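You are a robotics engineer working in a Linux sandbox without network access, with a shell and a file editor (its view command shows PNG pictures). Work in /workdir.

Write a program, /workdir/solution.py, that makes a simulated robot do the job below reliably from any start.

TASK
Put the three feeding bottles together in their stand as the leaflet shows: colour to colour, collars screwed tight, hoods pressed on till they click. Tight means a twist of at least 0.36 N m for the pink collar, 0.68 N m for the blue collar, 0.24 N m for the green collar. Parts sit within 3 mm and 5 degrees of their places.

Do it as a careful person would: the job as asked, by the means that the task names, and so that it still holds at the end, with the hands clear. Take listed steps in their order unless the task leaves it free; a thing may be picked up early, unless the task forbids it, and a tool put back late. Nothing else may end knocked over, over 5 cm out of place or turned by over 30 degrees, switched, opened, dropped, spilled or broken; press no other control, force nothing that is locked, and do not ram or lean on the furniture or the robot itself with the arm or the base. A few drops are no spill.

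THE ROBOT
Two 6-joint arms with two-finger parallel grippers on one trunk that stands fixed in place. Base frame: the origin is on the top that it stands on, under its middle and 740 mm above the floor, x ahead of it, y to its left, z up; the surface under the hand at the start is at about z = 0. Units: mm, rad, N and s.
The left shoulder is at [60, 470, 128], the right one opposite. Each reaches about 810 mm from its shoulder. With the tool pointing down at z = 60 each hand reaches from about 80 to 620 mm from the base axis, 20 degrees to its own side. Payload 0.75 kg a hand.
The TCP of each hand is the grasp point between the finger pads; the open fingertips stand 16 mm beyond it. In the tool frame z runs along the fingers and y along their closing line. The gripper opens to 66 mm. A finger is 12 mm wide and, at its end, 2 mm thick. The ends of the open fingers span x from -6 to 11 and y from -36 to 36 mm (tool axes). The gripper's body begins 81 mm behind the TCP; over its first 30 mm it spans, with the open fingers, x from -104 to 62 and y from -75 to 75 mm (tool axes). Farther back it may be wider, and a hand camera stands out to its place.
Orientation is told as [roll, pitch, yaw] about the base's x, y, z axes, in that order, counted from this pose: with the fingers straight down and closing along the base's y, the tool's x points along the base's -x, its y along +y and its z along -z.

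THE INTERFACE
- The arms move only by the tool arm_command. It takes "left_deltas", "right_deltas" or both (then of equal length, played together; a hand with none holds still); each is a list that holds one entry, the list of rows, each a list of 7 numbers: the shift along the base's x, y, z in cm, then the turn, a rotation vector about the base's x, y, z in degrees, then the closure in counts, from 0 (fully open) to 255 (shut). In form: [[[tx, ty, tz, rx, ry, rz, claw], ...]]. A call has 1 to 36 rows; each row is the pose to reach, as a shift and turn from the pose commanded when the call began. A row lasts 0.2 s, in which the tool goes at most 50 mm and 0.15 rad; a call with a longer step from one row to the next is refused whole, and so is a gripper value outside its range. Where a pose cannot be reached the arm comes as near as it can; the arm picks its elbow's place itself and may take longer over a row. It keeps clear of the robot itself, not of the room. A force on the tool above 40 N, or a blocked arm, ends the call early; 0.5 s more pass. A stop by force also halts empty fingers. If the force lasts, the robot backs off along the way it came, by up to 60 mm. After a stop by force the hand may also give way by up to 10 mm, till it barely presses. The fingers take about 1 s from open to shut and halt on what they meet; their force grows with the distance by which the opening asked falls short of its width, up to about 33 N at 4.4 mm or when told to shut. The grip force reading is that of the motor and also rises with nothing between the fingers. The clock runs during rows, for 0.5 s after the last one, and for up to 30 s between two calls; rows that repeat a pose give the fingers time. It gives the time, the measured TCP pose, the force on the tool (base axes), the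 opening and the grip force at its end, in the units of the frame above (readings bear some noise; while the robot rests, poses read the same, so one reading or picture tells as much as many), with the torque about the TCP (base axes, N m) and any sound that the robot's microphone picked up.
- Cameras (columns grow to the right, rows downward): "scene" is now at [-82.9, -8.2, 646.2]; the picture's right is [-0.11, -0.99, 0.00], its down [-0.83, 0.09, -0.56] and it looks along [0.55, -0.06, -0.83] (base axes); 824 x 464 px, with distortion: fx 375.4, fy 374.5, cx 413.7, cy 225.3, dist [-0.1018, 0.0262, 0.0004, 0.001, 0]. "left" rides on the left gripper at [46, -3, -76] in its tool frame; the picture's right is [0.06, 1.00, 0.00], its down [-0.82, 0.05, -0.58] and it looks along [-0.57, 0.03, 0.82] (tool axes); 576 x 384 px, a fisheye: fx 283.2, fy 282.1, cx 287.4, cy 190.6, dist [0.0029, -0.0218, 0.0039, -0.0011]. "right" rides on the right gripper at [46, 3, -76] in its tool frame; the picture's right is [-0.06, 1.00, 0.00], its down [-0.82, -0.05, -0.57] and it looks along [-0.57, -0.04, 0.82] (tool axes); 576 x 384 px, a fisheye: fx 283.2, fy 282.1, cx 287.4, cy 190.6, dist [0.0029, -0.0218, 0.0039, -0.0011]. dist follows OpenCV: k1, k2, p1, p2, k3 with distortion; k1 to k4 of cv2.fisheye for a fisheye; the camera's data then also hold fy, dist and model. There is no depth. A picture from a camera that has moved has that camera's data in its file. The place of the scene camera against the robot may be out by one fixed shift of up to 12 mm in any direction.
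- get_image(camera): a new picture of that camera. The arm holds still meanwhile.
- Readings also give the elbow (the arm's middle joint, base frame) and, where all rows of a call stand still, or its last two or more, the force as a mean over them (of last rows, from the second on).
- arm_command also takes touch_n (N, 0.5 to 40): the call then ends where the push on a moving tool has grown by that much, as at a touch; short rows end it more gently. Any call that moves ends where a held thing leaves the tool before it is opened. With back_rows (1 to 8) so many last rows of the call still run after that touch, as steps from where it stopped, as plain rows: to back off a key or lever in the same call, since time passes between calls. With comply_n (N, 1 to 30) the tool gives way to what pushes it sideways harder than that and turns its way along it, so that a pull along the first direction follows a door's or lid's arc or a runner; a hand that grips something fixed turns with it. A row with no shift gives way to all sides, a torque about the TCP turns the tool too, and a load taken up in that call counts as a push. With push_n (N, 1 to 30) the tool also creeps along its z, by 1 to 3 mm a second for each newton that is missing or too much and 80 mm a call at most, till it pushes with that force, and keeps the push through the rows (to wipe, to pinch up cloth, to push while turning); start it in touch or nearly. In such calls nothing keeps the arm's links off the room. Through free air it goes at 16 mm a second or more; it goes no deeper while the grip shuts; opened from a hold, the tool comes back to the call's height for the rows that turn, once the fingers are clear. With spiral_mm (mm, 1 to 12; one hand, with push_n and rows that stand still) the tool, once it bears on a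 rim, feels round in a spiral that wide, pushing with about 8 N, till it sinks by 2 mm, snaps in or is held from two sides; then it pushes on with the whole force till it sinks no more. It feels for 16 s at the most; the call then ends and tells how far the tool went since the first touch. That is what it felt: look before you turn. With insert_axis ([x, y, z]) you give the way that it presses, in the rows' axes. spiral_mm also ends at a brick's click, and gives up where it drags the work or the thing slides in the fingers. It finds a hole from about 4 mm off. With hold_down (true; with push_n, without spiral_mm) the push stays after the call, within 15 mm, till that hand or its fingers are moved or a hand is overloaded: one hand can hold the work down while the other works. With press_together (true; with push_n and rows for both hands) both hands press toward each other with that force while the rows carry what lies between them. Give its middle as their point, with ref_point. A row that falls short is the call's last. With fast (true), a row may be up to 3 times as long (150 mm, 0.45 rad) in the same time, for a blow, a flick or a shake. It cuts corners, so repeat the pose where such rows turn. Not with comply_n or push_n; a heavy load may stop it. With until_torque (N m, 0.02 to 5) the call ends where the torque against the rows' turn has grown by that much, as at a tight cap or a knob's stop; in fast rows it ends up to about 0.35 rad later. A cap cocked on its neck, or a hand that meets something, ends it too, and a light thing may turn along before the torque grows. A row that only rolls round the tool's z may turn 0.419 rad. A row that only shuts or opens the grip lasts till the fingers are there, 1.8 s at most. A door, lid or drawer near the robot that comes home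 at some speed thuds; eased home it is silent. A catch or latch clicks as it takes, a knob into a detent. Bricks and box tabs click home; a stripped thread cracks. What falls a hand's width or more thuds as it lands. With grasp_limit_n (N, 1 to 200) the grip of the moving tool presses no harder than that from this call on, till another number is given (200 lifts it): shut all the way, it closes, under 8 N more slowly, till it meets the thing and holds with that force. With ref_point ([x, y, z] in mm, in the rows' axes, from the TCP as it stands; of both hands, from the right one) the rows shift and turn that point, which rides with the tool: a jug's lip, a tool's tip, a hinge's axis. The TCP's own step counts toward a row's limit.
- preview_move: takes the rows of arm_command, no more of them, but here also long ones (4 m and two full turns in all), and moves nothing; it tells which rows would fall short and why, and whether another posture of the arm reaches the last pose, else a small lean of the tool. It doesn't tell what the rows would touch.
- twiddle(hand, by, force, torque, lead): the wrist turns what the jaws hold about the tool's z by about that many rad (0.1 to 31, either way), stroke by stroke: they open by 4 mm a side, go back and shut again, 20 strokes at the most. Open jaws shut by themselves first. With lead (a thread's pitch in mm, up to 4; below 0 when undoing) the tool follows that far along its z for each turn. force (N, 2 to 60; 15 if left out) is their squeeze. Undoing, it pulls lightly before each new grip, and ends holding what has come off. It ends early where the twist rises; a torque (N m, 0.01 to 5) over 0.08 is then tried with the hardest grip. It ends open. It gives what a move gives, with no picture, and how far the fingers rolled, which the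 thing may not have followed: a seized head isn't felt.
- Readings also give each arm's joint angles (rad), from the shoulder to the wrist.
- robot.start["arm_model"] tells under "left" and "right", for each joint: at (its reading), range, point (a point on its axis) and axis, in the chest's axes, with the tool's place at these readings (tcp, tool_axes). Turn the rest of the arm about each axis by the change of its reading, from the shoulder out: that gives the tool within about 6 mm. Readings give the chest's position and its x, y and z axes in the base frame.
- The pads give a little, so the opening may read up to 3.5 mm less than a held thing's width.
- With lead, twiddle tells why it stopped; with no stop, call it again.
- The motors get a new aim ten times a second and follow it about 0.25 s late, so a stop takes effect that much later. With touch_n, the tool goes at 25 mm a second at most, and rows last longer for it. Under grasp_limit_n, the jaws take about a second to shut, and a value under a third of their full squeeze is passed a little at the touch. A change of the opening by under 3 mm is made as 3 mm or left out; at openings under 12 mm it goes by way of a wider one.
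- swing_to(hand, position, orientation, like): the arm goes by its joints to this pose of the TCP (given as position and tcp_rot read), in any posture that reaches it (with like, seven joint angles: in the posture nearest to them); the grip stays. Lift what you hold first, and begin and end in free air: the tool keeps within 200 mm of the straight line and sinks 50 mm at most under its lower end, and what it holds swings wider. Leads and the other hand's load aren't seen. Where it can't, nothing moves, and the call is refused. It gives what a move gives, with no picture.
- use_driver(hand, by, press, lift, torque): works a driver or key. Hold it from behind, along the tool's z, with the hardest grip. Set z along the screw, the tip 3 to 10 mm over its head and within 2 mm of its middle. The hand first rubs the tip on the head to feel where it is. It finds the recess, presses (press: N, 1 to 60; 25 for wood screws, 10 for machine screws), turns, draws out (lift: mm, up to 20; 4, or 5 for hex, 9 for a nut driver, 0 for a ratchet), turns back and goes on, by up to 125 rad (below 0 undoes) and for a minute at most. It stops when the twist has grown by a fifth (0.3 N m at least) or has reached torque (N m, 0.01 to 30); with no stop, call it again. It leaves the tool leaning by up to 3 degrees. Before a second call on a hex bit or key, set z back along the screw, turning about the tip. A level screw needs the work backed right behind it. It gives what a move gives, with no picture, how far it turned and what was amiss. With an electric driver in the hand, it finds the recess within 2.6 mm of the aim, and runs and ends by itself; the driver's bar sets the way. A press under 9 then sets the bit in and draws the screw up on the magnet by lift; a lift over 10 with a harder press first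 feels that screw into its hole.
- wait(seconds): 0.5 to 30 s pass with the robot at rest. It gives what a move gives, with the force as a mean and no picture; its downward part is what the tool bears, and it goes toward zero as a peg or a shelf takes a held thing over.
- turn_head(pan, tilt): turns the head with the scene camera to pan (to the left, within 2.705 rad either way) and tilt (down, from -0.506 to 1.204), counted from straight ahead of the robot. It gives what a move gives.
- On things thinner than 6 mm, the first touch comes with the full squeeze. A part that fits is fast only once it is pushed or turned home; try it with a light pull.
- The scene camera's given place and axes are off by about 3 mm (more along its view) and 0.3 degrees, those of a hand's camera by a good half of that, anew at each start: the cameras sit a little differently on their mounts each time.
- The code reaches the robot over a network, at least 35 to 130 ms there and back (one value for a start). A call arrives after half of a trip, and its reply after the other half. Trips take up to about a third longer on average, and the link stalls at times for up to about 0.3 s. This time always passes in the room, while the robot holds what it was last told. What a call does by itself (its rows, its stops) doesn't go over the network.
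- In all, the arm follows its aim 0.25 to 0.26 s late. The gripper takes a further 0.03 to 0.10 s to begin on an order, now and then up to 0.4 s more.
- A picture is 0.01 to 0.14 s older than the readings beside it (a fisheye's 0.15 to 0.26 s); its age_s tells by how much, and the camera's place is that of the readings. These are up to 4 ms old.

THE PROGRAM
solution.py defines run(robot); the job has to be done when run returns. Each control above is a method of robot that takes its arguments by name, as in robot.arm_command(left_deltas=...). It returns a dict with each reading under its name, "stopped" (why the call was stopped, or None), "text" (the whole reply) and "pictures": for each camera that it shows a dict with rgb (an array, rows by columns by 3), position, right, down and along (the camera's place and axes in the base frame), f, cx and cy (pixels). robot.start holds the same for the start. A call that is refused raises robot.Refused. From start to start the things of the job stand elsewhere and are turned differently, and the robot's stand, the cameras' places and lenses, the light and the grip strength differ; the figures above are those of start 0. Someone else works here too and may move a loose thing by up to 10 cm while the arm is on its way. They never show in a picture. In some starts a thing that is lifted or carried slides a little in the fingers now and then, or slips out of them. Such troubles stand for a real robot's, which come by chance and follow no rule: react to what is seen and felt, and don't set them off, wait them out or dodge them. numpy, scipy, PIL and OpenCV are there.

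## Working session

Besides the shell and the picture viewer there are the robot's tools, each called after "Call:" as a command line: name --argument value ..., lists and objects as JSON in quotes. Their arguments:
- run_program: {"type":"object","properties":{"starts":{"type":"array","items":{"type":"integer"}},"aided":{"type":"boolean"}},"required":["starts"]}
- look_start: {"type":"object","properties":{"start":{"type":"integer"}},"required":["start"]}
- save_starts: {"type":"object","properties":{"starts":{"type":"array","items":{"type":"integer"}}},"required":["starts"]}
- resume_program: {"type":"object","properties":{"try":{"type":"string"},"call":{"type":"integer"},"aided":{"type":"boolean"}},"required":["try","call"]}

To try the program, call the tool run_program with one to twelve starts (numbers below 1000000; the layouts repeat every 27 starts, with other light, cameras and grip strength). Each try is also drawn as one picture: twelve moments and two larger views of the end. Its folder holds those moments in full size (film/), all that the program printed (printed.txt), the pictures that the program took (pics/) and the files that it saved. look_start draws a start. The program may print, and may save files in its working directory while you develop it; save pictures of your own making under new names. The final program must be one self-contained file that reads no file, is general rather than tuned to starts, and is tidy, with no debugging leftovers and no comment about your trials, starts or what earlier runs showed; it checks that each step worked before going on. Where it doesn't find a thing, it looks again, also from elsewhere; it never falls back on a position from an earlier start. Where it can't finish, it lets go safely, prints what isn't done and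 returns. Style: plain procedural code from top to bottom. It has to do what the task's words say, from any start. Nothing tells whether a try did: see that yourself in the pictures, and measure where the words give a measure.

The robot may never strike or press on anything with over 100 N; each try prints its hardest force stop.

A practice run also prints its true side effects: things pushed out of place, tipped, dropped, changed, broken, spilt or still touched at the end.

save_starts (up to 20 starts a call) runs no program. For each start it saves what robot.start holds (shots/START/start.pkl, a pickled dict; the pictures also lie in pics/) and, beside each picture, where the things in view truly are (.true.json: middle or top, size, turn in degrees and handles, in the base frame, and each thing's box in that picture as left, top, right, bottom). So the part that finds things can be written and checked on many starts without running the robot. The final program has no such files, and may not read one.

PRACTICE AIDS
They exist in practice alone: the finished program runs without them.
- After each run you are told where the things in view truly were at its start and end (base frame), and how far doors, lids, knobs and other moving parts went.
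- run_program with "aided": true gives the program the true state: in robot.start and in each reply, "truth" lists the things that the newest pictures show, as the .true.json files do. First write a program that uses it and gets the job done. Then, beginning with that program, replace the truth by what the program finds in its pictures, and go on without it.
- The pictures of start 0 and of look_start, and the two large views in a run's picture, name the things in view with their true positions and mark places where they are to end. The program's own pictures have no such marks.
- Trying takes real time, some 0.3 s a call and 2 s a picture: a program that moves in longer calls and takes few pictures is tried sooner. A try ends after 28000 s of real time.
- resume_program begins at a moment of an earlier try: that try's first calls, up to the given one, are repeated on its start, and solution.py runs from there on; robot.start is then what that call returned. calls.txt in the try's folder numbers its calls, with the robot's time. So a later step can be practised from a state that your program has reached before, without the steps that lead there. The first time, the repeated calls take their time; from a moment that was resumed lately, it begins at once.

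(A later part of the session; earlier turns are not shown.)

```bash
cd /workdir; sed -n 331,610p src/p6_skills.py; cat src/p7_job.py
```

```text
    for _ in range(4):
        pose = placing_pose(hand, goal, *HELD[hand][0])
        if pose is None:
            break
        stand_by(robot, OTHER[hand], goal, [pose])
        travel(robot, hand, pose[0] + LIFT[goal["kind"]] * UP, pose[1])
        goal = sight(robot, hand, goal)
        if is_lined_up(HELD[hand][0][0], goal):
            return goal
    raise Setback(f"can't bring the {goal['kind']} to its place")


def line_up(robot, hand, goal, height):
    """Brings the carried part, straight, to a height over its goal; gives the tool axes for that."""
    _, foot, axis = HELD[hand][0]
    axes = pose_now(hand)[1]
    axes = turn(np.cross(axes @ axis, goal["axis"])) @ axes
    unless_stopped(glide(robot, hand, goal["foot"] + height * UP - axes @ foot, axes, step=12, rest=0))
    return axes


def lower(robot, hand, goal, height):
    """Lowers the carried part straight down to a height over its goal; gives the height that it comes to."""
    track_held(hand)
    part, (tcp, axes) = HELD[hand][0][0], pose_now(hand)
    drop = part["foot"][2] - goal["foot"][2] - height
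    change = inverse(ARM[hand], tcp - drop * UP, axes) - inverse(ARM[hand], tcp, axes)
    unless_stopped(nudge(robot, hand, change, int(abs(drop) / 4) + 1))
    track_held(hand)
    return part["foot"][2] - goal["foot"][2]


def wiggle(robot, hand, seat, axes, radius):
    """Circles with a part that hangs on a rim, pressing lightly; gives the height that it comes to."""
    part, foot, _ = HELD[hand][0]
    angles = np.arange(1, 12) * np.pi / 4
    circle = np.column_stack([np.cos(angles), np.sin(angles), 0 * angles]) * np.r_[0.6, [1] * 8, 0.6, 0][:, None]
    centre = np.append(seat["foot"][:2], max(part["foot"][2] - 3, seat["foot"][2]))
    path = inverse(ARM[hand], centre + radius * circle - axes @ foot, axes)
    unless_stopped(drive(robot, {hand: with_lead(hand, path, -2.5 * UP)}))
    track_held(hand)
    return part["foot"][2] - seat["foot"][2]


def insert(robot, hand, seat):
    """One try at sliding the carried part down into its seat."""
    catch = CATCH[seat["kind"]]
    axes = line_up(robot, hand, seat, catch + 5)
    settle(robot, hand, HELD[hand][0][1], seat["foot"] + (catch + 5) * UP, 0.8, 3)
    if catch > 8:
        height = lower(robot, hand, seat, catch - 8)
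        for radius in (2, 3.5):
            if height > catch - 3.2:
                height = wiggle(robot, hand, seat, axes, radius)
        if height > catch - 3.2 or height < 1.5:
            return
    lower(robot, hand, seat, -2)


def put_in(robot, hand, seat):
    """Puts the carried part into its seat, and lets go once the pictures show that it is in."""
    part, colour = HELD[hand][0][0], seat["ring"]
    seat = hover_over(robot, hand, seat)
    SOUNDS.clear()
    for attempt in range(7):
        insert(robot, hand, seat)
        seat = sight(robot, hand, seat)
        part["clicked"] = part["kind"] == "hood" and heard_click()
        if part["clicked"] or sits_in(part, seat, 0.35 * attempt):
            break
        if attempt % 3 == 2 or not is_lined_up(part, seat):
            lift(robot, hand, LIFT[part["kind"]] - 10)
            seat = hover_over(robot, hand, seat)
    else:
        raise Setback(f"the {name_of(part)} doesn't go into its seat")
    let_go(robot, hand, OPENING[part["kind"]])
    part.update(seat_of(part["kind"], ring_of(colour)), shown=False)
    views = look(robot, hand)
    if not part["clicked"] and fit_on_seat(part, views) < 0.3:
        forget(part)
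        raise Setback(f"the {name_of(part)} isn't on its seat")
    if not part["clicked"] and not check_seated(part, colour, views):
        raise Setback(f"the {name_of(part)} doesn't sit right")


def put_down(robot, hand, place):
    """Sets the carried part down on the table."""
    part = HELD[hand][0][0]
    hover_over(robot, hand, place)
    if not is_vacant(place):
        raise Setback("something lies where the part was to go")
    line_up(robot, hand, place, 3)
    lower(robot, hand, place, -2)
    let_go(robot, hand, OPENING[part["kind"]])
    part.update(place, shown=False)
    refit(part, look(robot, hand))


def transfer(robot, part, goal):
    """Brings a loose part to a place on the table or into its seat."""
    _, hand, axes = best_link(part, goal, THINGS)
    tcp, axis = grip_tcp(part, axes), part["axis"]
    placing = placing_pose(hand, goal, *as_held(part, tcp, axes))
    stand_by(robot, OTHER[hand], goal, [(tcp, axes)] + ([placing] if placing else []))
    views = come_near(robot, hand, tcp, axes)
    refit(part, views)
    if goal["ring"] and is_over(part, goal) and check_seated(part, goal["ring"], views):
        return
    axes = turn(np.cross(axis, part["axis"])) @ axes
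    moved = np.linalg.norm(grip_tcp(part, axes) - tcp) > 8 or axis @ part["axis"] < 0.95
    if moved or not rate_at(hand, part, grip_tcp(part, axes)[None], axes[None], THINGS, -1).any():
        raise Setback(f"the {name_of(part)} needs another grip")
    pick_up(robot, hand, part, axes)
    (put_in if goal["ring"] else put_down)(robot, hand, goal)


def set_stand_down(robot, hand, tcp, axes):
    stand = rings()
    unless_stopped(glide(robot, hand, tcp - 2 * UP, axes, step=12))
    let_go(robot, hand, OPENING["ring"])
    for ring in stand:
        ring.update(foot=np.append(ring["foot"][:2], PLATE_TOP), axis=UP, carried=True)
    views = look(robot, hand)
    adjust([rest_body(ring) for ring in stand], views, (3, 2))


def carry_stand(robot, goal):
    """Takes the empty stand by the wall of its middle ring and sets it down elsewhere."""
    merit, hand, start, end = stand_link(goal)
    if not merit:
        raise Setback("no grip on the stand")
    stand = rings()
    before = stand[1]["foot"]
    park(robot, OTHER[hand])
    come_near(robot, hand, *start)
    shift = stand[1]["foot"] - before
    if np.linalg.norm(shift) > 6:
        raise Setback("the stand has been moved")
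    reach_in(robot, hand, start[0] + shift, start[1], OPENING["ring"])
    close_on(robot, hand, "ring", SQUEEZE["ring"])
    hold(hand, stand)
    stand[0]["from"] = start
    unless_stopped(glide(robot, hand, start[0] + LIFT["ring"] * UP, start[1], rest=0))
    travel(robot, hand, end[0] + LIFT["ring"] * UP, end[1])
    look(robot, hand)
    if any(off_stand(hull_points(part), goal).min() < 52 for part in loose_parts()):
        raise Setback("something lies where the stand was to go")
    set_stand_down(robot, hand, *end)


# ---------------------------------------------------------------- screwing and pressing

TIGHT = {"pink": 0.36, "blue": 0.68, "green": 0.24}     # N m
SCREW_PUSH = 20     # N; without it the thread jams before the collar is down


def heading_now(hand, near):
    across = pose_now(hand)[1][:, 1]
    return near + (np.degrees(np.arctan2(-across[0], across[1])) - near + 180) % 360 - 180


def twist_on(hand, ring):
    """The torque about a bottle's axis with which a hand is pushed anticlockwise."""
    lever = (pose_now(hand)[0] - ring["foot"]) / 1000
    return READING[hand + "_ft_torque"][2] + np.cross(lever, READING[hand + "_force"])[2]


def around_collar(plan, collar, headings, pushes):
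    """Commands that take the turning hand through some headings about a collar, pressing down on it."""
    axes = tool_axes(np.array(headings, float), plan["tilt"])
    joints = inverse(ARM[plan["turner"]], grip_tcp(collar, axes), axes)
    return {plan["turner"]: with_lead(plan["turner"], joints, -np.outer(pushes + np.zeros(len(joints)), UP))}


def screw_stroke(robot, plan, collar):
    """Turns the gripped collar clockwise through one stroke, or till it is tight; gives the heading reached."""
    hand, need = plan["turner"], TIGHT[collar["colour"]]
    heading, last = plan["first"], plan["first"] - plan["stroke"]
    unless_stopped(drive(robot, around_collar(plan, collar, [heading] * 2, np.array([0.5, 1]) * SCREW_PUSH), rest=0))
    while heading > last - 8 * bool(collar["wary"]) + 0.1:
        if collar["wary"]:
            heading -= 2.5
            if drive(robot, around_collar(plan, collar, [heading], SCREW_PUSH)):
                return heading_now(hand, heading)
        else:
            pace = 7.5 if collar["turned"] + plan["stroke"] < 0.85 * THREAD_TURN else 4.5
            headings = np.linspace(heading, last, int((heading - last) / pace) + 2)[1:]
            reason = drive(robot, around_collar(plan, collar, headings, SCREW_PUSH), rest=0, until_torque=0.2)
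            heading = heading_now(hand, last) if reason else last
            if reason == OUT_OF_REACH:
                break
            if reason:
                collar["wary"] = 6
                continue
        own = twist_on(hand, collar)
        twist = (own - twist_on(OTHER[hand], collar)) / 2
        if twist >= need + 0.15 and own >= need + 0.18:
            collar["tight"] = True
            break
        collar["wary"] = 4 if twist > 0.25 else max(collar["wary"] - 1, 0)
    return heading


def screw_collar(robot, ring, plan):
    """Holds a bottle with one hand and screws its collar tight with the other."""
    turner, holder = plan["turner"], OTHER[plan["turner"]]
    collar, before = stack_of(ring["colour"])[2], ring["foot"]
    hold_offset = plan["hold_height"] * UP - plan["hold_axes"] @ GRIP_POINT
    axes = tool_axes(plan["first"], plan["tilt"])
    park(robot, turner)
    come_near(robot, holder, ring["foot"] + hold_offset, plan["hold_axes"])
    if np.linalg.norm(ring["foot"] - before) > 6:
        raise Setback("the stand has been moved")
    reach_in(robot, holder, ring["foot"] + hold_offset, plan["hold_axes"], 66)
    close_on(robot, holder, "bottle", 200)
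    come_near(robot, turner, grip_tcp(collar, axes), axes)
    reach_in(robot, turner, grip_tcp(collar, axes), axes, 66)
    collar.setdefault("turned", 0)
    collar["wary"] = 0
    for _ in range(int(2 * THREAD_TURN / plan["stroke"]) + 2):
        close_on(robot, turner, "collar", 200)
        heading = screw_stroke(robot, plan, collar)
        collar["turned"] += plan["first"] - heading_now(turner, heading)
        sunk = THREAD_DEPTH * np.clip(collar["turned"] / THREAD_TURN, 0, 1)
        collar["foot"] = np.append(collar["foot"][:2], ring["foot"][2] + SEAT["collar"] - sunk)
        heading -= 2 * bool(collar["wary"])
        back = np.linspace(heading, plan["first"], int(abs(plan["first"] - heading) / 7.5) + 2)[1:]
        headings = [heading] * 5 + ([] if collar.get("tight") else list(back))
        pushes, claws = np.zeros(len(headings)), np.zeros(len(headings))
        pushes[0], claws[:2] = SCREW_PUSH / 2, 255
        unless_stopped(drive(robot, around_collar(plan, collar, headings, pushes), rest=0, claws=claws))
        if collar.get("tight"):
            break
        if turner in ADRIFT:
            command_anew(robot, turner, inverse(ARM[turner], grip_tcp(collar, axes), axes))
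    else:
        raise Setback(f"the {name_of(collar)} doesn't get tight")
    let_go(robot, turner)
    let_go(robot, holder)
    park(robot, turner)
    look(robot, holder)


def heard_click():
    return any(word in sound for sound in SOUNDS for word in ("snap", "click"))


def press_hood(robot, hood):
    """Grips a hood that has been laid on and presses it down, harder and harder, till it clicks."""
    tilts, headings = combinations(TILTS, HEADINGS)
    choices = []
    for hand in HANDS:
        aslant = np.abs(np.sin(np.radians(headings - bearing(hand, hood["foot"]))))
        merit = grip_table(hand, hood, THINGS).ravel() * np.exp(-np.abs(tilts) * (1 + 2 * aslant) / 70)
        choices.append((merit.max(), hand, GRIPS[merit.argmax()]))
    merit, hand, axes = max(choices, key=lambda c: c[0])
    if not merit:
        raise Setback(f"no grip on the {name_of(hood)}")
    before = hood["foot"]
    stand_by(robot, OTHER[hand], hood, [(grip_tcp(hood, axes), axes)])
    come_near(robot, hand, grip_tcp(hood, axes), axes)
    if np.linalg.norm(hood["foot"] - before) > 6:
        raise Setback("the stand has been moved")
    reach_in(robot, hand, grip_tcp(hood, axes), axes, 66)
    close_on(robot, hand, "hood", 24 + 5 * hood.get("presses", 0))
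    hood["presses"] = hood.get("presses", 0) + 1
    SOUNDS.clear()
    joints = joints_now(hand)[None]
    for push in (10, 17, 23, 28, 33, 38, 44):
        if drive(robot, {hand: with_lead(hand, joints, -push * UP)}) or heard_click():
            break
    hood["clicked"] = heard_click()
    drive(robot, {hand: with_lead(hand, joints.repeat(2, 0), np.outer([-8, 0], UP))}, rest=0)
    let_go(robot, hand)
    look(robot, hand)
    if not hood["clicked"]:
        raise Setback(f"the {name_of(hood)} hasn't clicked")


# ---------------------------------------------------------------- the job

TIME_ALLOWED = 2400     # s
NOT_FOUND = []          # what was still missing after the last look around


def look_around(robot):
    """Looks for what is missing, with the head and then from place after place with the hands."""
    for hand in HANDS:
        park(robot, hand)
    views = [take_view(robot, camera) for camera in ("scene",) + HANDS]
    seek(views)
    for i, hand in product((4, 7, 2, 5, 1, 0, 3, 6), HANDS):
        pose = mirrored(hand, SURVEY[i])
        if missing() and travel_gaps(hand, inverse(ARM[hand], *pose)) > 15:
            travel(robot, hand, *pose)
            views = views[:1] + views[-2:] + [take_view(robot, hand)]
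            seek(views[::-1])
    NOT_FOUND[:] = missing()


def put_back(robot, hand):
    """Sets down what a hand holds, where it came from or at another free place; or notes that it has slipped out."""
    held = [thing for thing, _, _ in HELD[hand]]
    part, kind = held[0], held[0]["kind"]
    set_grip(robot, hand, 255, SQUEEZE[kind])
    if opening_now(hand) < 0.4 * WIDTH[kind]:
        HELD[hand] = []
        part.pop("squash", None)
        forget(*held)
        READING.update(robot.wait(seconds=2))
        return
    if travel_gaps(hand, joints_now(hand)) < 5:
        lift(robot, hand, LIFT[kind] - 10)
    if kind == "ring":
        travel(robot, hand, part["from"][0] + LIFT[kind] * UP, part["from"][1])
        return set_stand_down(robot, hand, *part["from"])
    check_hold(hand, take_view(robot, hand))
    lying = postures(kind, True)[2::3]
    for axes in ([UP], [unit(UP + 0.16 * axis) for axis in lying], lying):
        for place in [part["from"]] + free_places(part, rings(), axes, [hand]):
            if is_vacant(place) and placing_pose(hand, place, *HELD[hand][0]):
                return put_down(robot, hand, place)


def recover(robot, hand):
    """Frees a hand after a setback; what can't be put back is let down as far as there is room."""
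    for _ in range(3):
        if HELD[hand]:
            attempt(robot, put_back, hand)
    if HELD[hand]:
        tcp, axes = pose_now(hand)
        path = line_to(hand, tcp * [1, 1, 0], axes, 2)
        free = np.cumprod(travel_gaps(hand, path) > 0).sum()
        drive(robot, {hand: with_lead(hand, paced(hand, path[:max(free, 2)], 8))})
        forget(*[thing for thing, _, _ in HELD[hand]])
    if CLAW[hand] > 0 or travel_gaps(hand, joints_now(hand)) < 5:
        let_go(robot, hand, min(opening_now(hand) + 20, 66))


def attempt(robot, step, *arguments):
    """Carries out a step; whether it went without a setback."""
    try:
        step(robot, *arguments)
        return True
    except Exception as setback:
        print("Setback:", setback)
        return False


def persist(robot, step, *arguments):
    """Carries out a step once all things have been looked for, and tries again after setbacks."""
    for _ in range(7):
        if READING["clock"] > TIME_ALLOWED:
            return
        searched = missing() == NOT_FOUND or attempt(robot, look_around)
        if searched and (len(rings()) < 3 or attempt(robot, step, *arguments)):
            return
        for hand in sorted(HANDS, key=lambda h: -pose_now(h)[0][2]):
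            attempt(robot, recover, hand)


def move_aside(robot, part, stand):
    """Moves a part, or else a neighbour that hems it in, to a place where it can wait; whether it could."""
    nearest = sorted(loose_parts(), key=lambda t: np.linalg.norm(middle_of(t) - middle_of(part)))
    neighbours = [t for t in nearest[1:3] if np.linalg.norm(middle_of(t) - middle_of(part)) < 140]
    for thing, lying in [(part, False)] + [(t, False) for t in neighbours] + [(part, True)]:
        place = waiting_place(thing, stand, lying) if thing.get("moves", 0) < 3 else None
        if place:
            thing["moves"] = thing.get("moves", 0) + 1
            transfer(robot, thing, place)
            return True
    return False


def set_up_stand(robot):
    """Puts the empty stand where both hands can work on all three bottles, and clears its surroundings."""
    if any(thing["ring"] for thing in THINGS):
        return
    goal = None if fit_for_work(rings(), 0.6 if rings()[0].get("carried") else 1) else best_stand_place()
    if goal:
        for part in loose_parts():
            if in_the_way(part, goal):
                move_aside(robot, part, goal)
        if any(off_stand(hull_points(part), goal).min() < 55 for part in loose_parts()):
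            raise Setback("the stand's new place isn't clear")
        carry_stand(robot, goal)
        if not fit_for_work(rings(), 0.6):
            raise Setback("the stand doesn't stand well")
    for part in loose_parts():
        if in_the_way(part, rings()):
            move_aside(robot, part, rings())


def part_for(seat):
    """The loose part that had best go to a seat; the teats are shared out among the bottles that lack one."""
    parts = [t for t in loose_parts() if name_of(t) == name_of(seat)]
    if len(parts) < 2:
        return parts[0] if parts else None
    seats = [seat] + [seat_of("teat", ring) for ring in rings()
                      if ring["colour"] != seat["ring"] and len(stack_of(ring["colour"])) < 2]
    worth = [[np.log1p(best_link(part, s, THINGS)[0]) + 9 * is_over(part, s) for part in parts] for s in seats[:len(parts)]]
    part = parts[linear_sum_assignment(worth, maximize=True)[1][0]]
    part["for"] = seat["ring"]
    return part


def seat_part(robot, kind, colour):
    """Puts the part of a kind into its seat over the ring of a colour, if it is that part's turn there."""
    stack = stack_of(colour)
    if len(stack) != PARTS.index(kind) or (kind == "hood" and not stack[2].get("tight")):
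        return
    for _ in range(4):
        seat = seat_of(kind, ring_of(colour))
        part = part_for(seat)
        if part and best_link(part, seat, THINGS)[0] > 0:
            return transfer(robot, part, seat)
        if not part or not move_aside(robot, part, rings()):
            return


def tighten(robot, colour):
    """Screws a collar tight, after moving aside any part that would be in the hands' way."""
    stack, ring = stack_of(colour), ring_of(colour)
    if len(stack) != 3 or stack[2].get("tight"):
        return
    plan, unhindered = screw_plan(ring, THINGS), screw_plan(ring, without(THINGS, loose_parts()))
    if unhindered and (not plan or plan["hold_merit"] < 0.5 * unhindered["hold_merit"]):
        wrist = ring["foot"] - 120 * unhindered["hold_axes"][:, 2]
        if move_aside(robot, min(loose_parts(), key=lambda t: np.linalg.norm(middle_of(t) - wrist)), rings()):
            plan = screw_plan(ring, THINGS)
    if not plan:
        raise Setback(f"no room to screw the {colour} collar")
    screw_collar(robot, ring, plan)


def click_hood(robot, colour):
    stack = stack_of(colour)
    if len(stack) == 4 and not stack[3].get("clicked") and stack[3].get("presses", 0) < 3:
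        press_hood(robot, stack[3])


def left_to_do():
    undone = []
    for colour in COLOURS:
        stack = stack_of(colour)
        undone += [f"the {kind} of the {colour} bottle isn't in place" for kind in PARTS[len(stack):]]
        undone += [f"the {name_of(t)} isn't {state}" for t in stack
                   for kind, state in (("collar", "tight"), ("hood", "clicked")) if t["kind"] == kind and not t.get(state)]
    return undone


def run(robot):
    survey(robot)
    persist(robot, set_up_stand)
    for _ in range(2):
        for kind, _, colour in product(PARTS[:3], range(2), COLOURS):
            persist(robot, seat_part, kind, colour)
        for colour in COLOURS:
            persist(robot, tighten, colour)
        for _, colour in product(range(2), COLOURS):
            persist(robot, seat_part, "hood", colour)
            persist(robot, click_hood, colour)
        if left_to_do() and missing():
            NOT_FOUND.clear()
    for hand in HANDS * 2:
        attempt(robot, park, hand)
    for undone in left_to_do():
        print("Not done:", undone)
```

```bash
cd /workdir; cat src/p3_see.py
```

```text
# ---------------------------------------------------------------- shapes

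COLOURS = ("pink", "blue", "green")
MAT_TOP, PLATE_TOP = 8.0, 18.0

# Cross-sections: radius and height above the foot, anticlockwise.
PROFILES = {kind: np.array(points, float) for kind, points in {
    "ring": [(28, 0), (32, 0), (32.1, 22), (28, 22)],
    "bottle": [(0, 0), (26.5, 0), (26.8, 8), (25.6, 42), (27, 77), (27, 94), (20.3, 107), (20.3, 125), (0, 125)],
    "teat": [(0, 0), (14, 0), (17, 4), (17, 6), (20, 6), (20.2, 9), (14.6, 9), (14.6, 21.3), (12.2, 27),
             (7.9, 31), (5.2, 33.3), (5.6, 40), (4.7, 44), (2.4, 46), (0, 46)],
    "collar": [(22, 0), (27.3, 0), (27.5, 16), (24, 16), (23.7, 22.7), (15.7, 23), (15.7, 17), (22, 17)],
    "hood": [(0, 0), (26.8, 0), (27, 27.5), (20.2, 46), (12.5, 48.5), (0, 48.5)]}.items()}
HEIGHT = {kind: p[:, 1].max() for kind, p in PROFILES.items()}
RADIUS = {kind: p[:, 0].max() for kind, p in PROFILES.items()}
BAND = (77.0, 94.0)     # the only coloured stretch of a bottle

THINGS = []     # each: kind, colour, foot, axis, and the ring that it is seated over, if any
ROOM = {}       # the mat, the leaflet and the cloth


def middle_of(thing):
    return thing["foot"] + thing["axis"] * HEIGHT[thing["kind"]] / 2


def name_of(thing):
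    return thing["colour"] + " " + thing["kind"]


def lowest_point(kind, axis):
    """Height of the lowest point of a thing above its foot."""
    radius, height = PROFILES[kind].T
    return np.min(height * axis[2] - radius * np.hypot(axis[0], axis[1]))


def hull_points(thing):
    angles = np.arange(12) * np.pi / 6
    local = np.concatenate([np.column_stack([r * np.cos(angles), r * np.sin(angles), np.full(12, z)])
                            for r, z in PROFILES[thing["kind"]] if r > 0])
    return local @ frame_of(thing["axis"]).T + thing["foot"]


@lru_cache(None)
def section_image(kind):
    image = np.zeros((600, 160), np.uint8)
    cv2.fillPoly(image, [np.round((PROFILES[kind] + [0, 2]) * 4).astype(np.int32)], 1)
    return cv2.erode(image, np.ones((3, 3), np.uint8)).astype(bool)


def inside(kind, points):
    radius = np.minimum(np.hypot(points[..., 0], points[..., 1]) * 4 + 0.5, 159).astype(int)
    return section_image(kind)[np.clip((points[..., 2] + 2) * 4 + 0.5, 0, 599).astype(int), radius]


@lru_cache(None)
def outline(kind, elevation_step, distance_step):
    """The outline seen from an eye in the thing's xz plane: points, outward normals, which are coloured."""
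    distance, elevation = np.exp(distance_step / 12), np.radians(3 * elevation_step)
    eye = distance * np.array([np.cos(elevation), 0, np.sin(elevation)]) + UP * HEIGHT[kind] / 2
    step = np.clip(distance / 130, 1.5, 4)
    corners = PROFILES[kind]
    sides = np.roll(corners, -1, 0) - corners
    normals = unit(sides[:, ::-1] * [1, -1])
    pieces = []
    for i, (r, z) in enumerate(corners):
        angle = np.linspace(0, 2 * np.pi, int(2 * np.pi * r / step), endpoint=False)
        ring = np.column_stack([np.cos(angle), np.sin(angle), 0 * angle])
        before, after = (n[0] * (ring @ eye - r) + n[1] * (eye[2] - z) > 0 for n in normals[[i - 1, i]])
        band_edge = kind == "bottle" and z in BAND
        if band_edge:
            ring, out = ring[ring @ eye - r > 0.2 * distance], np.array([0, z - np.mean(BAND)])
        else:
            ring, out = ring[(before != after) & (sides[i - 1] @ normals[i] > 0)], normals[i - 1] + normals[i]
        pieces.append((ring * r + z * UP, np.cross(UP, ring), ring * out[0] + out[1] * UP, band_edge))
        graze = (r * normals[i, 0] - normals[i, 1] * (eye[2] - z)) / (normals[i, 0] * eye[0] + 1e-9)
        if normals[i, 0] > 0.05 and abs(graze) < 1:
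            count = max(1, int(np.linalg.norm(sides[i]) / step))
            for way in (1, -1):
                u = np.array([graze, way * np.sqrt(1 - graze ** 2), 0])
                run = np.tile(u * sides[i, 0] + sides[i, 1] * UP, (count, 1))
                points = u * r + z * UP + (np.arange(count)[:, None] + 0.5) / count * run
                pieces.append((points, run, 0 * run + u * normals[i, 0] + normals[i, 1] * UP, z == BAND[0]))
    points, runs, outs = (np.concatenate([p[k] for p in pieces]) for k in range(3))
    coloured = np.concatenate([np.full(len(p[0]), p[3] or kind != "bottle") for p in pieces])
    across = unit(np.cross(eye - points, runs))
    across *= np.sign(np.sum(across * outs, 1))[:, None]
    depths = np.concatenate([np.arange(1, 70, 1.5), -np.arange(1, 70, 1.5)])[:, None]
    hidden = inside(kind, (points + 0.3 * unit(outs))[:, None] + unit(eye - points)[:, None] * depths).any(1)
    keep = ~hidden | (coloured & (kind == "bottle"))
    return points[keep], across[keep], coloured[keep]


# ---------------------------------------------------------------- cameras

FAR = 5000.0
MOUNT = {}      # per hand: its camera's place and axes in the tool frame, as told
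GAINS = {}      # per camera: the white balance
ERRORS = np.zeros(42)
ERRORS_OF = {"left": slice(0, 18), "right": slice(18, 36), "scene": slice(36, 42)}
ARM_SPREAD = np.concatenate([np.radians([1, 1, 1, 3, 2, 4]), [3, 3, 2], [0.009] * 3, [1.5] * 3, [0.003] * 3])
ERROR_SPREAD = np.concatenate([ARM_SPREAD, ARM_SPREAD, [6] * 3, [0.006] * 3])


def told_pose(picture):
    u, _, v = np.linalg.svd(np.array([picture["right"], picture["down"], picture["along"]], float).T)
    return np.array(picture["position"], float), u @ v


def hand_camera(hand, arm, joints):
    tcp, axes = forward(arm, joints)[:2]
    return tcp + axes @ (MOUNT[hand][0] + arm["camera_shift"]), axes @ arm["camera_turn"] @ MOUNT[hand][1]


def camera_pose(view, errors):
    """Where a picture was truly taken from, given the errors of arms and cameras."""
    camera = view["camera"]
    error = errors[ERRORS_OF[camera]]
    if camera == "scene":
        return view["told"][0] + error[:3], turn(error[3:]) @ view["told"][1]
    return hand_camera(camera, arm_model(camera, error), view["joints"])


def project(view, points):
    x, y, z = np.moveaxis((points - view["place"]) @ view["axes"], -1, 0)
    k = view["dist"]
    if view["fisheye"]:
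        r = np.hypot(x, y) + 1e-9
        angle = np.arctan2(r, z)
        a = np.minimum(angle, 1.5) ** 2
        gain = angle * (1 + a * (k[0] + a * (k[1] + a * (k[2] + a * k[3])))) / r
        flat = [x * gain, y * gain]
    else:
        x, y = x / np.maximum(z, 1), y / np.maximum(z, 1)
        a = np.minimum(x * x + y * y, 4)
        gain = 1 + a * (k[0] + a * (k[1] + a * k[4]))
        flat = [x * gain + 2 * k[2] * x * y + k[3] * (a + 2 * x * x),
                y * gain + k[2] * (a + 2 * y * y) + 2 * k[3] * x * y]
    return np.stack(flat, -1) * view["focal"] + view["centre"]


def point_at(view, pixel, height):
    """Where the ray through a pixel comes down to a height; None if it doesn't."""
    aim = pixel
    for _ in range(8):
        flat = (aim - view["centre"]) / view["focal"]
        r = np.linalg.norm(flat) + 1e-9
        ray = view["axes"] @ np.append(flat, r / np.tan(r) if view["fisheye"] else 1)
        aim = aim + pixel - project(view, view["place"] + 100 * ray)
    if ray[2] > -0.15 or view["place"][2] < height:
        return None
    return view["place"] + ray * (height - view["place"][2]) / ray[2]


def sample(image, pixels):
    flat = pixels.reshape(-1, pixels.shape[-2], 2).astype(np.float32)
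    values = cv2.remap(image, flat[..., 0], flat[..., 1], cv2.INTER_LINEAR, borderMode=cv2.BORDER_REPLICATE)
    return values.reshape(pixels.shape[:-1] + image.shape[2:]).astype(np.float32)


def colour_share(view, rgb, colour):
    """How surely these values are of a colour, from 0 to 1."""
    r, g, b = np.moveaxis(rgb * GAINS[view["camera"]], -1, 0)
    top = np.maximum(np.maximum(r, g), b) + 25
    tests = {"pink": lambda: [(r - g, 0.08, 0.22), (b - g, -0.04, 0.03)],
             "green": lambda: [(g - np.maximum(r, b), 0.04, 0.2)],
             "blue": lambda: [(b - r, 0.22, 0.42), (b - g, 0.02, 0.08)],
             "latex": lambda: [(g - b, -0.02, 0.14), (r - g, -0.06, -0.01), (r - g, 0.3, 0.2)],
             "orange": lambda: [(r - g, 0.06, 0.12), (g - b, 0.12, 0.2)]}[colour]()
    lit = np.clip((top - 40) / 25, 0, 1)
    return lit * np.prod([np.clip((v / top - none) / (full - none), 0, 1) for v, none, full in tests], 0)


def clear_depths(view):
    """For each pixel: how far the camera sees there before an arm is in the way."""
    discs = []
    for hand in HANDS:
        centres, radii = arm_balls(hand, joints_now(hand), opening_now(hand))
        if hand == view["camera"]:
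            centres, radii = centres[:ON_FINGERS], radii[:ON_FINGERS]
        distances = np.linalg.norm(centres - view["place"], axis=1)
        sizes = 1.25 * view["focal"][0] * (radii + 2) / distances + 8
        discs += zip(distances - radii - 12, sizes, *np.clip(project(view, centres), -5000, 5000).T)
    depths = np.full(view["rgb"].shape[:2], FAR, np.float32)
    for depth, size, column, row in sorted(discs, reverse=True):
        cv2.circle(depths, (int(column), int(row)), int(size), float(depth), -1)
    if view["fisheye"]:
        rows, columns = np.indices(depths.shape)
        depths[np.hypot(columns - view["centre"][0], rows - view["centre"][1]) > 230] = 0
    depths[view["rgb"].max(2) >= 48] = FAR
    depths[[0, -1]], depths[:, [0, -1]] = 0, 0
    return cv2.erode(depths, np.ones((7, 7), np.uint8))


def take_view(robot, camera):
    """A new picture, with the place from which it was taken."""
    picture = robot.get_image(camera=camera)["pictures"][camera]
    view = {"camera": camera, "rgb": cv2.GaussianBlur(np.ascontiguousarray(picture["rgb"]), (0, 0), 0.7),
            "told": told_pose(picture), "fisheye": picture["model"] == "fisheye", "dist": picture["dist"],
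            "focal": np.array([picture["f"], picture["fy"]]), "centre": np.array([picture["cx"], picture["cy"]]),
            "play": 0.01, "shift": np.zeros(3)}
    if camera in HANDS:
        axes = view["told"][1] @ MOUNT[camera][1].T
        view["joints"] = joints_at(camera, view["told"][0] - axes @ MOUNT[camera][0], axes)
    view["place"], view["axes"] = camera_pose(view, ERRORS)
    view["clear_to"] = clear_depths(view)
    return view


# ---------------------------------------------------------------- fitting shapes to pictures

# Edges are sought mainly in the hue, which shading and shadows leave alone.
CONTRAST = np.array([[0.1, 1, 0.58], [0.1, -1, 0.58], [0.1, 0, -1.16]], np.float32)


def seen_outline(view, thing):
    """The part of a thing's outline that a picture can show, and how much of the whole that is."""
    frame = frame_of(thing["axis"])
    eye = (view["place"] - middle_of(thing)) @ frame
    distance = max(np.linalg.norm(eye), 45)
    frame = frame @ about(2, np.arctan2(eye[1], eye[0]))
    points, across, coloured = outline(
        thing["kind"], round(np.degrees(np.arcsin(eye[2] / distance)) / 3), round(12 * np.log(distance)))
    points, across = points @ frame.T @ thing.get("squash", LEVEL) + thing["foot"], across @ frame.T
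    pixels, beside = project(view, np.stack([points, points + 0.1 * across]))
    spots = np.clip(np.round(pixels), 0, np.array(view["clear_to"].shape[::-1]) - 1).astype(int)
    keep = view["clear_to"][spots[:, 1], spots[:, 0]] > np.linalg.norm(points - view["place"], axis=1)
    others = [t for t in THINGS if t is not thing] if keep.any() else []
    if others:
        rays, sight = unit(view["place"] - points), unit(view["place"] - middle_of(thing))
        offsets = np.array([middle_of(t) for t in others]) - middle_of(thing)
        depths = offsets @ sight
        misses = np.linalg.norm(offsets - depths[:, None] * sight, axis=1)
        for other, depth, miss in zip(others, depths, misses):
            half, alike = 20 + HEIGHT[other["kind"]] / 2, other["colour"] == thing["colour"]
            if miss < half + 20 + HEIGHT[thing["kind"]] / 2 and depth < distance and (alike or depth > -2 * half):
                steps = np.sum((middle_of(other) - points) * rays, 1)[:, None] + np.arange(-half, half, 2.5)
                local = (points[:, None] + steps[..., None] * rays[:, None] - other["foot"]) @ frame_of(other["axis"])
                keep &= ~(inside(other["kind"], local) & ((steps > 1) | (alike and other["kind"] != "bottle"))).any(1)
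    return {"points": points[keep], "across": across[keep], "coloured": coloured[keep], "pixels": pixels[keep],
            "normals": unit(beside - pixels)[keep], "scale": 10 * np.linalg.norm(beside - pixels, axis=1)[keep],
            "share": np.sum(keep & coloured) / max(coloured.sum(), 25)}


def find_edges(view, thing, line, reach):
    """For each outline point: how far outward the picture's edge lies (px), and how clear it is."""
    reach = np.clip(reach * np.median(line["scale"]), 1.8, 22)
    t = np.arange(-reach - 2.5, reach + 2.6, 0.5)
    rgb = sample(view["rgb"], line["pixels"][:, None] + t[:, None] * line["normals"][:, None])
    share = np.maximum(colour_share(view, rgb, thing["colour"]), np.clip((rgb.min(2) - 215) / 50, 0, 0.45))
    change = (rgb[:, 5:-3] - rgb[:, 3:-5]) @ CONTRAST
    change[~line["coloured"], :, 0] *= 4
    slope = np.linalg.norm(change, axis=2)
    drop = np.where(line["coloured"][:, None], np.clip(share[:, :-8] - share[:, 8:], 0, 1), 0.35)
    t = t[4:-4]
    peak = (slope[:, 1:-1] >= slope[:, :-2]) & (slope[:, 1:-1] > slope[:, 2:])
    merit = peak * (drop * np.sqrt(np.minimum(slope, 30)) * np.exp(-0.5 * (t / reach) ** 2))[:, 1:-1]
    i, j = np.arange(len(slope)), merit.argmax(1) + 1
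    a, b, c = slope[i, j - 1], slope[i, j], slope[i, j + 1]
    clarity = drop[i, j] * np.minimum(b / 6, 1) * (merit.max(1) > 0)
    offsets = t[j] + 0.25 * (a - c) / np.minimum(a - 2 * b + c, -1e-6)
    return np.where(clarity > 0.15, offsets, 0), np.where(clarity > 0.15, np.minimum(1.5 * clarity, 1), 0)


def support(things, views):
    """Which share of the things' visible outline the pictures bear out, and how many outlines' worth they show."""
    scores, weights = [0.0], [1e-9]
    for view in views:
        for thing in things:
            line = seen_outline(view, thing)
            if line["share"] > 0.12:
                offsets, clarity = find_edges(view, thing, line, 2)
                found = (clarity > 0) & (np.abs(offsets) < 0.7 + 0.7 * line["scale"])
                glass = ~line["coloured"]
                score = found[~glass].mean()
                scores.append(score * (0.7 + 0.4 * found[glass].mean()) if glass.any() else score)
                weights.append(line["share"] * np.clip(np.median(line["scale"]), 0.3, 1))
    return np.average(scores, weights=weights), sum(weights)


def best_shift(view, things, reach):
    """The shift in the picture (px) that lays the things' outlines best on their colours, and how well."""
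    steps = np.linspace(-reach, reach, 2 * min(int(reach / 1.5), 24) + 1)
    shifts = np.column_stack(combinations(steps, steps))[:, None]
    total, count = np.zeros(len(shifts)), 0
    for thing in things:
        line = seen_outline(view, thing)
        chosen = np.flatnonzero(line["coloured"])[::max(1, line["coloured"].sum() // 40)]
        if len(chosen) > 8:
            if thing["colour"] not in view:
                view[thing["colour"]] = (255 * colour_share(view, view["rgb"], thing["colour"])).astype(np.uint8)
            pixels, off = line["pixels"][chosen] + shifts, line["normals"][chosen] * (1.5 + reach / 24)
            total += (sample(view[thing["colour"]], pixels - off) - sample(view[thing["colour"]], pixels + off)).sum(1)
            count += 255 * len(chosen)
    best = np.argmax(total * np.exp(-0.15 * np.sum(shifts[:, 0] ** 2, 1) / reach ** 2))
    return shifts[best, 0], total[best] / max(count, 1)


def move_things(things, shift, rotation=np.eye(3), pivot=np.zeros(3)):
    for thing in things:
        thing["foot"] = pivot + rotation @ (thing["foot"] - pivot) + shift
        thing["axis"] = rotation @ thing["axis"]


def slide_to_colours(view, things, reach):
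    """Slides things level, by up to reach (mm), to where a picture shows their colours."""
    middle = np.mean([t["foot"] + t["axis"] * colour_height(t["kind"]) for t in things], 0)
    shift, merit = best_shift(view, things, reach * view["focal"][0] / np.linalg.norm(middle - view["place"]))
    point = point_at(view, project(view, middle) + shift, middle[2])
    if point is None:
        return 0.0
    move_things(things, point - middle)
    return merit


def colour_height(kind):
    return np.mean(BAND) if kind == "bottle" else 0.45 * HEIGHT[kind]


def camera_slopes(view):
    """How the world seems to shift and turn in a picture with each of the errors."""
    if "slopes" not in view:
        view["slopes"] = np.zeros((6, len(ERRORS)))
        place, axes = camera_pose(view, ERRORS)
        for i in range(len(ERRORS))[ERRORS_OF[view["camera"]]]:
            p, r = camera_pose(view, ERRORS + 1e-5 * (np.arange(len(ERRORS)) == i))
            spin = (r @ axes.T)[[2, 0, 1], [1, 2, 0]]
            view["slopes"][:, i] = -np.concatenate([p - place + np.cross(place, spin), spin]) / 1e-5
    return view["slopes"]


def robust_step(rows, misses, weights, tolerance, spread, so_far):
    """A least-squares step that heeds the prior spread and discounts misses beyond the tolerance."""
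    step = np.zeros(len(spread))
    for slack in (3, 1.5, 1, 1):
        weighted = rows.T * (weights / (1 + ((misses - rows @ step) / (slack * tolerance)) ** 2))
        step = np.linalg.solve(weighted @ rows + np.diag(spread ** -2.0), weighted @ misses - so_far / spread ** 2)
    return step


def correct_cameras(step, views):
    ERRORS[:] += step
    for hand in HANDS:
        ARM[hand] = arm_model(hand, ERRORS[ERRORS_OF[hand]].copy())
    for view in views:
        view["place"], view["axes"] = camera_pose(view, ERRORS)


def adjust(bodies, views, reaches, calibrate=False):
    """Fits rigid bodies to the edges in the pictures, and with them the arms' errors or else the cameras' play.

    A body is its things, the spread of its shift (mm) and turn (degrees), and the axes of that spread.
    """
    first = 6 * len(bodies)
    spread = np.concatenate([np.array(body[1]) * np.repeat([1, np.pi / 180], 3) for body in bodies]
                            + [ERROR_SPREAD if calibrate else np.repeat([view["play"] for view in views], 3)])
    so_far = np.append(np.zeros(first), ERRORS if calibrate else [view["shift"] for view in views])
    for reach in reaches:
        terms = []
        pivots = [np.mean([t["foot"] + t["axis"] * min(colour_height(t["kind"]), 40) for t in b[0]], 0) for b in bodies]
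        for i, (things, _, axes) in enumerate(bodies):
            for (k, view), thing in product(enumerate(views), things):
                line = seen_outline(view, thing)
                if line["share"] < 0.1:
                    continue
                offsets, clarity = find_edges(view, thing, line, reach)
                if clarity[line["coloured"]].mean() < 0.2:
                    continue
                push = line["across"] * line["scale"][:, None]
                rows = np.zeros((len(push), len(spread)))
                rows[:, 6 * i:6 * i + 6] = np.hstack([push @ axes, np.cross(line["points"] - pivots[i], push) @ axes])
                if calibrate:
                    rows[:, first:] = np.hstack([push, np.cross(line["points"], push)]) @ camera_slopes(view)
                else:
                    rows[:, first + 3 * k:first + 3 * k + 3] = -push
                noise = 0.35 + 0.2 * line["scale"]
                terms.append((rows, offsets, clarity ** 2 / noise ** 2 * min(1, 20 / len(push)), noise * (0.7 + reach / 3)))
        if not terms:
            return
        step = robust_step(*map(np.concatenate, zip(*terms)), spread, so_far)
        so_far += step
        for i, (things, _, axes) in enumerate(bodies):
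            move_things(things, axes @ step[6 * i:6 * i + 3], turn(axes @ step[6 * i + 3:6 * i + 6]), pivots[i])
        if calibrate:
            correct_cameras(step[first:], views)
        else:
            for view, shift in zip(views, step[first:].reshape(-1, 3)):
                view.update(place=view["place"] + shift, shift=view["shift"] + shift)
```

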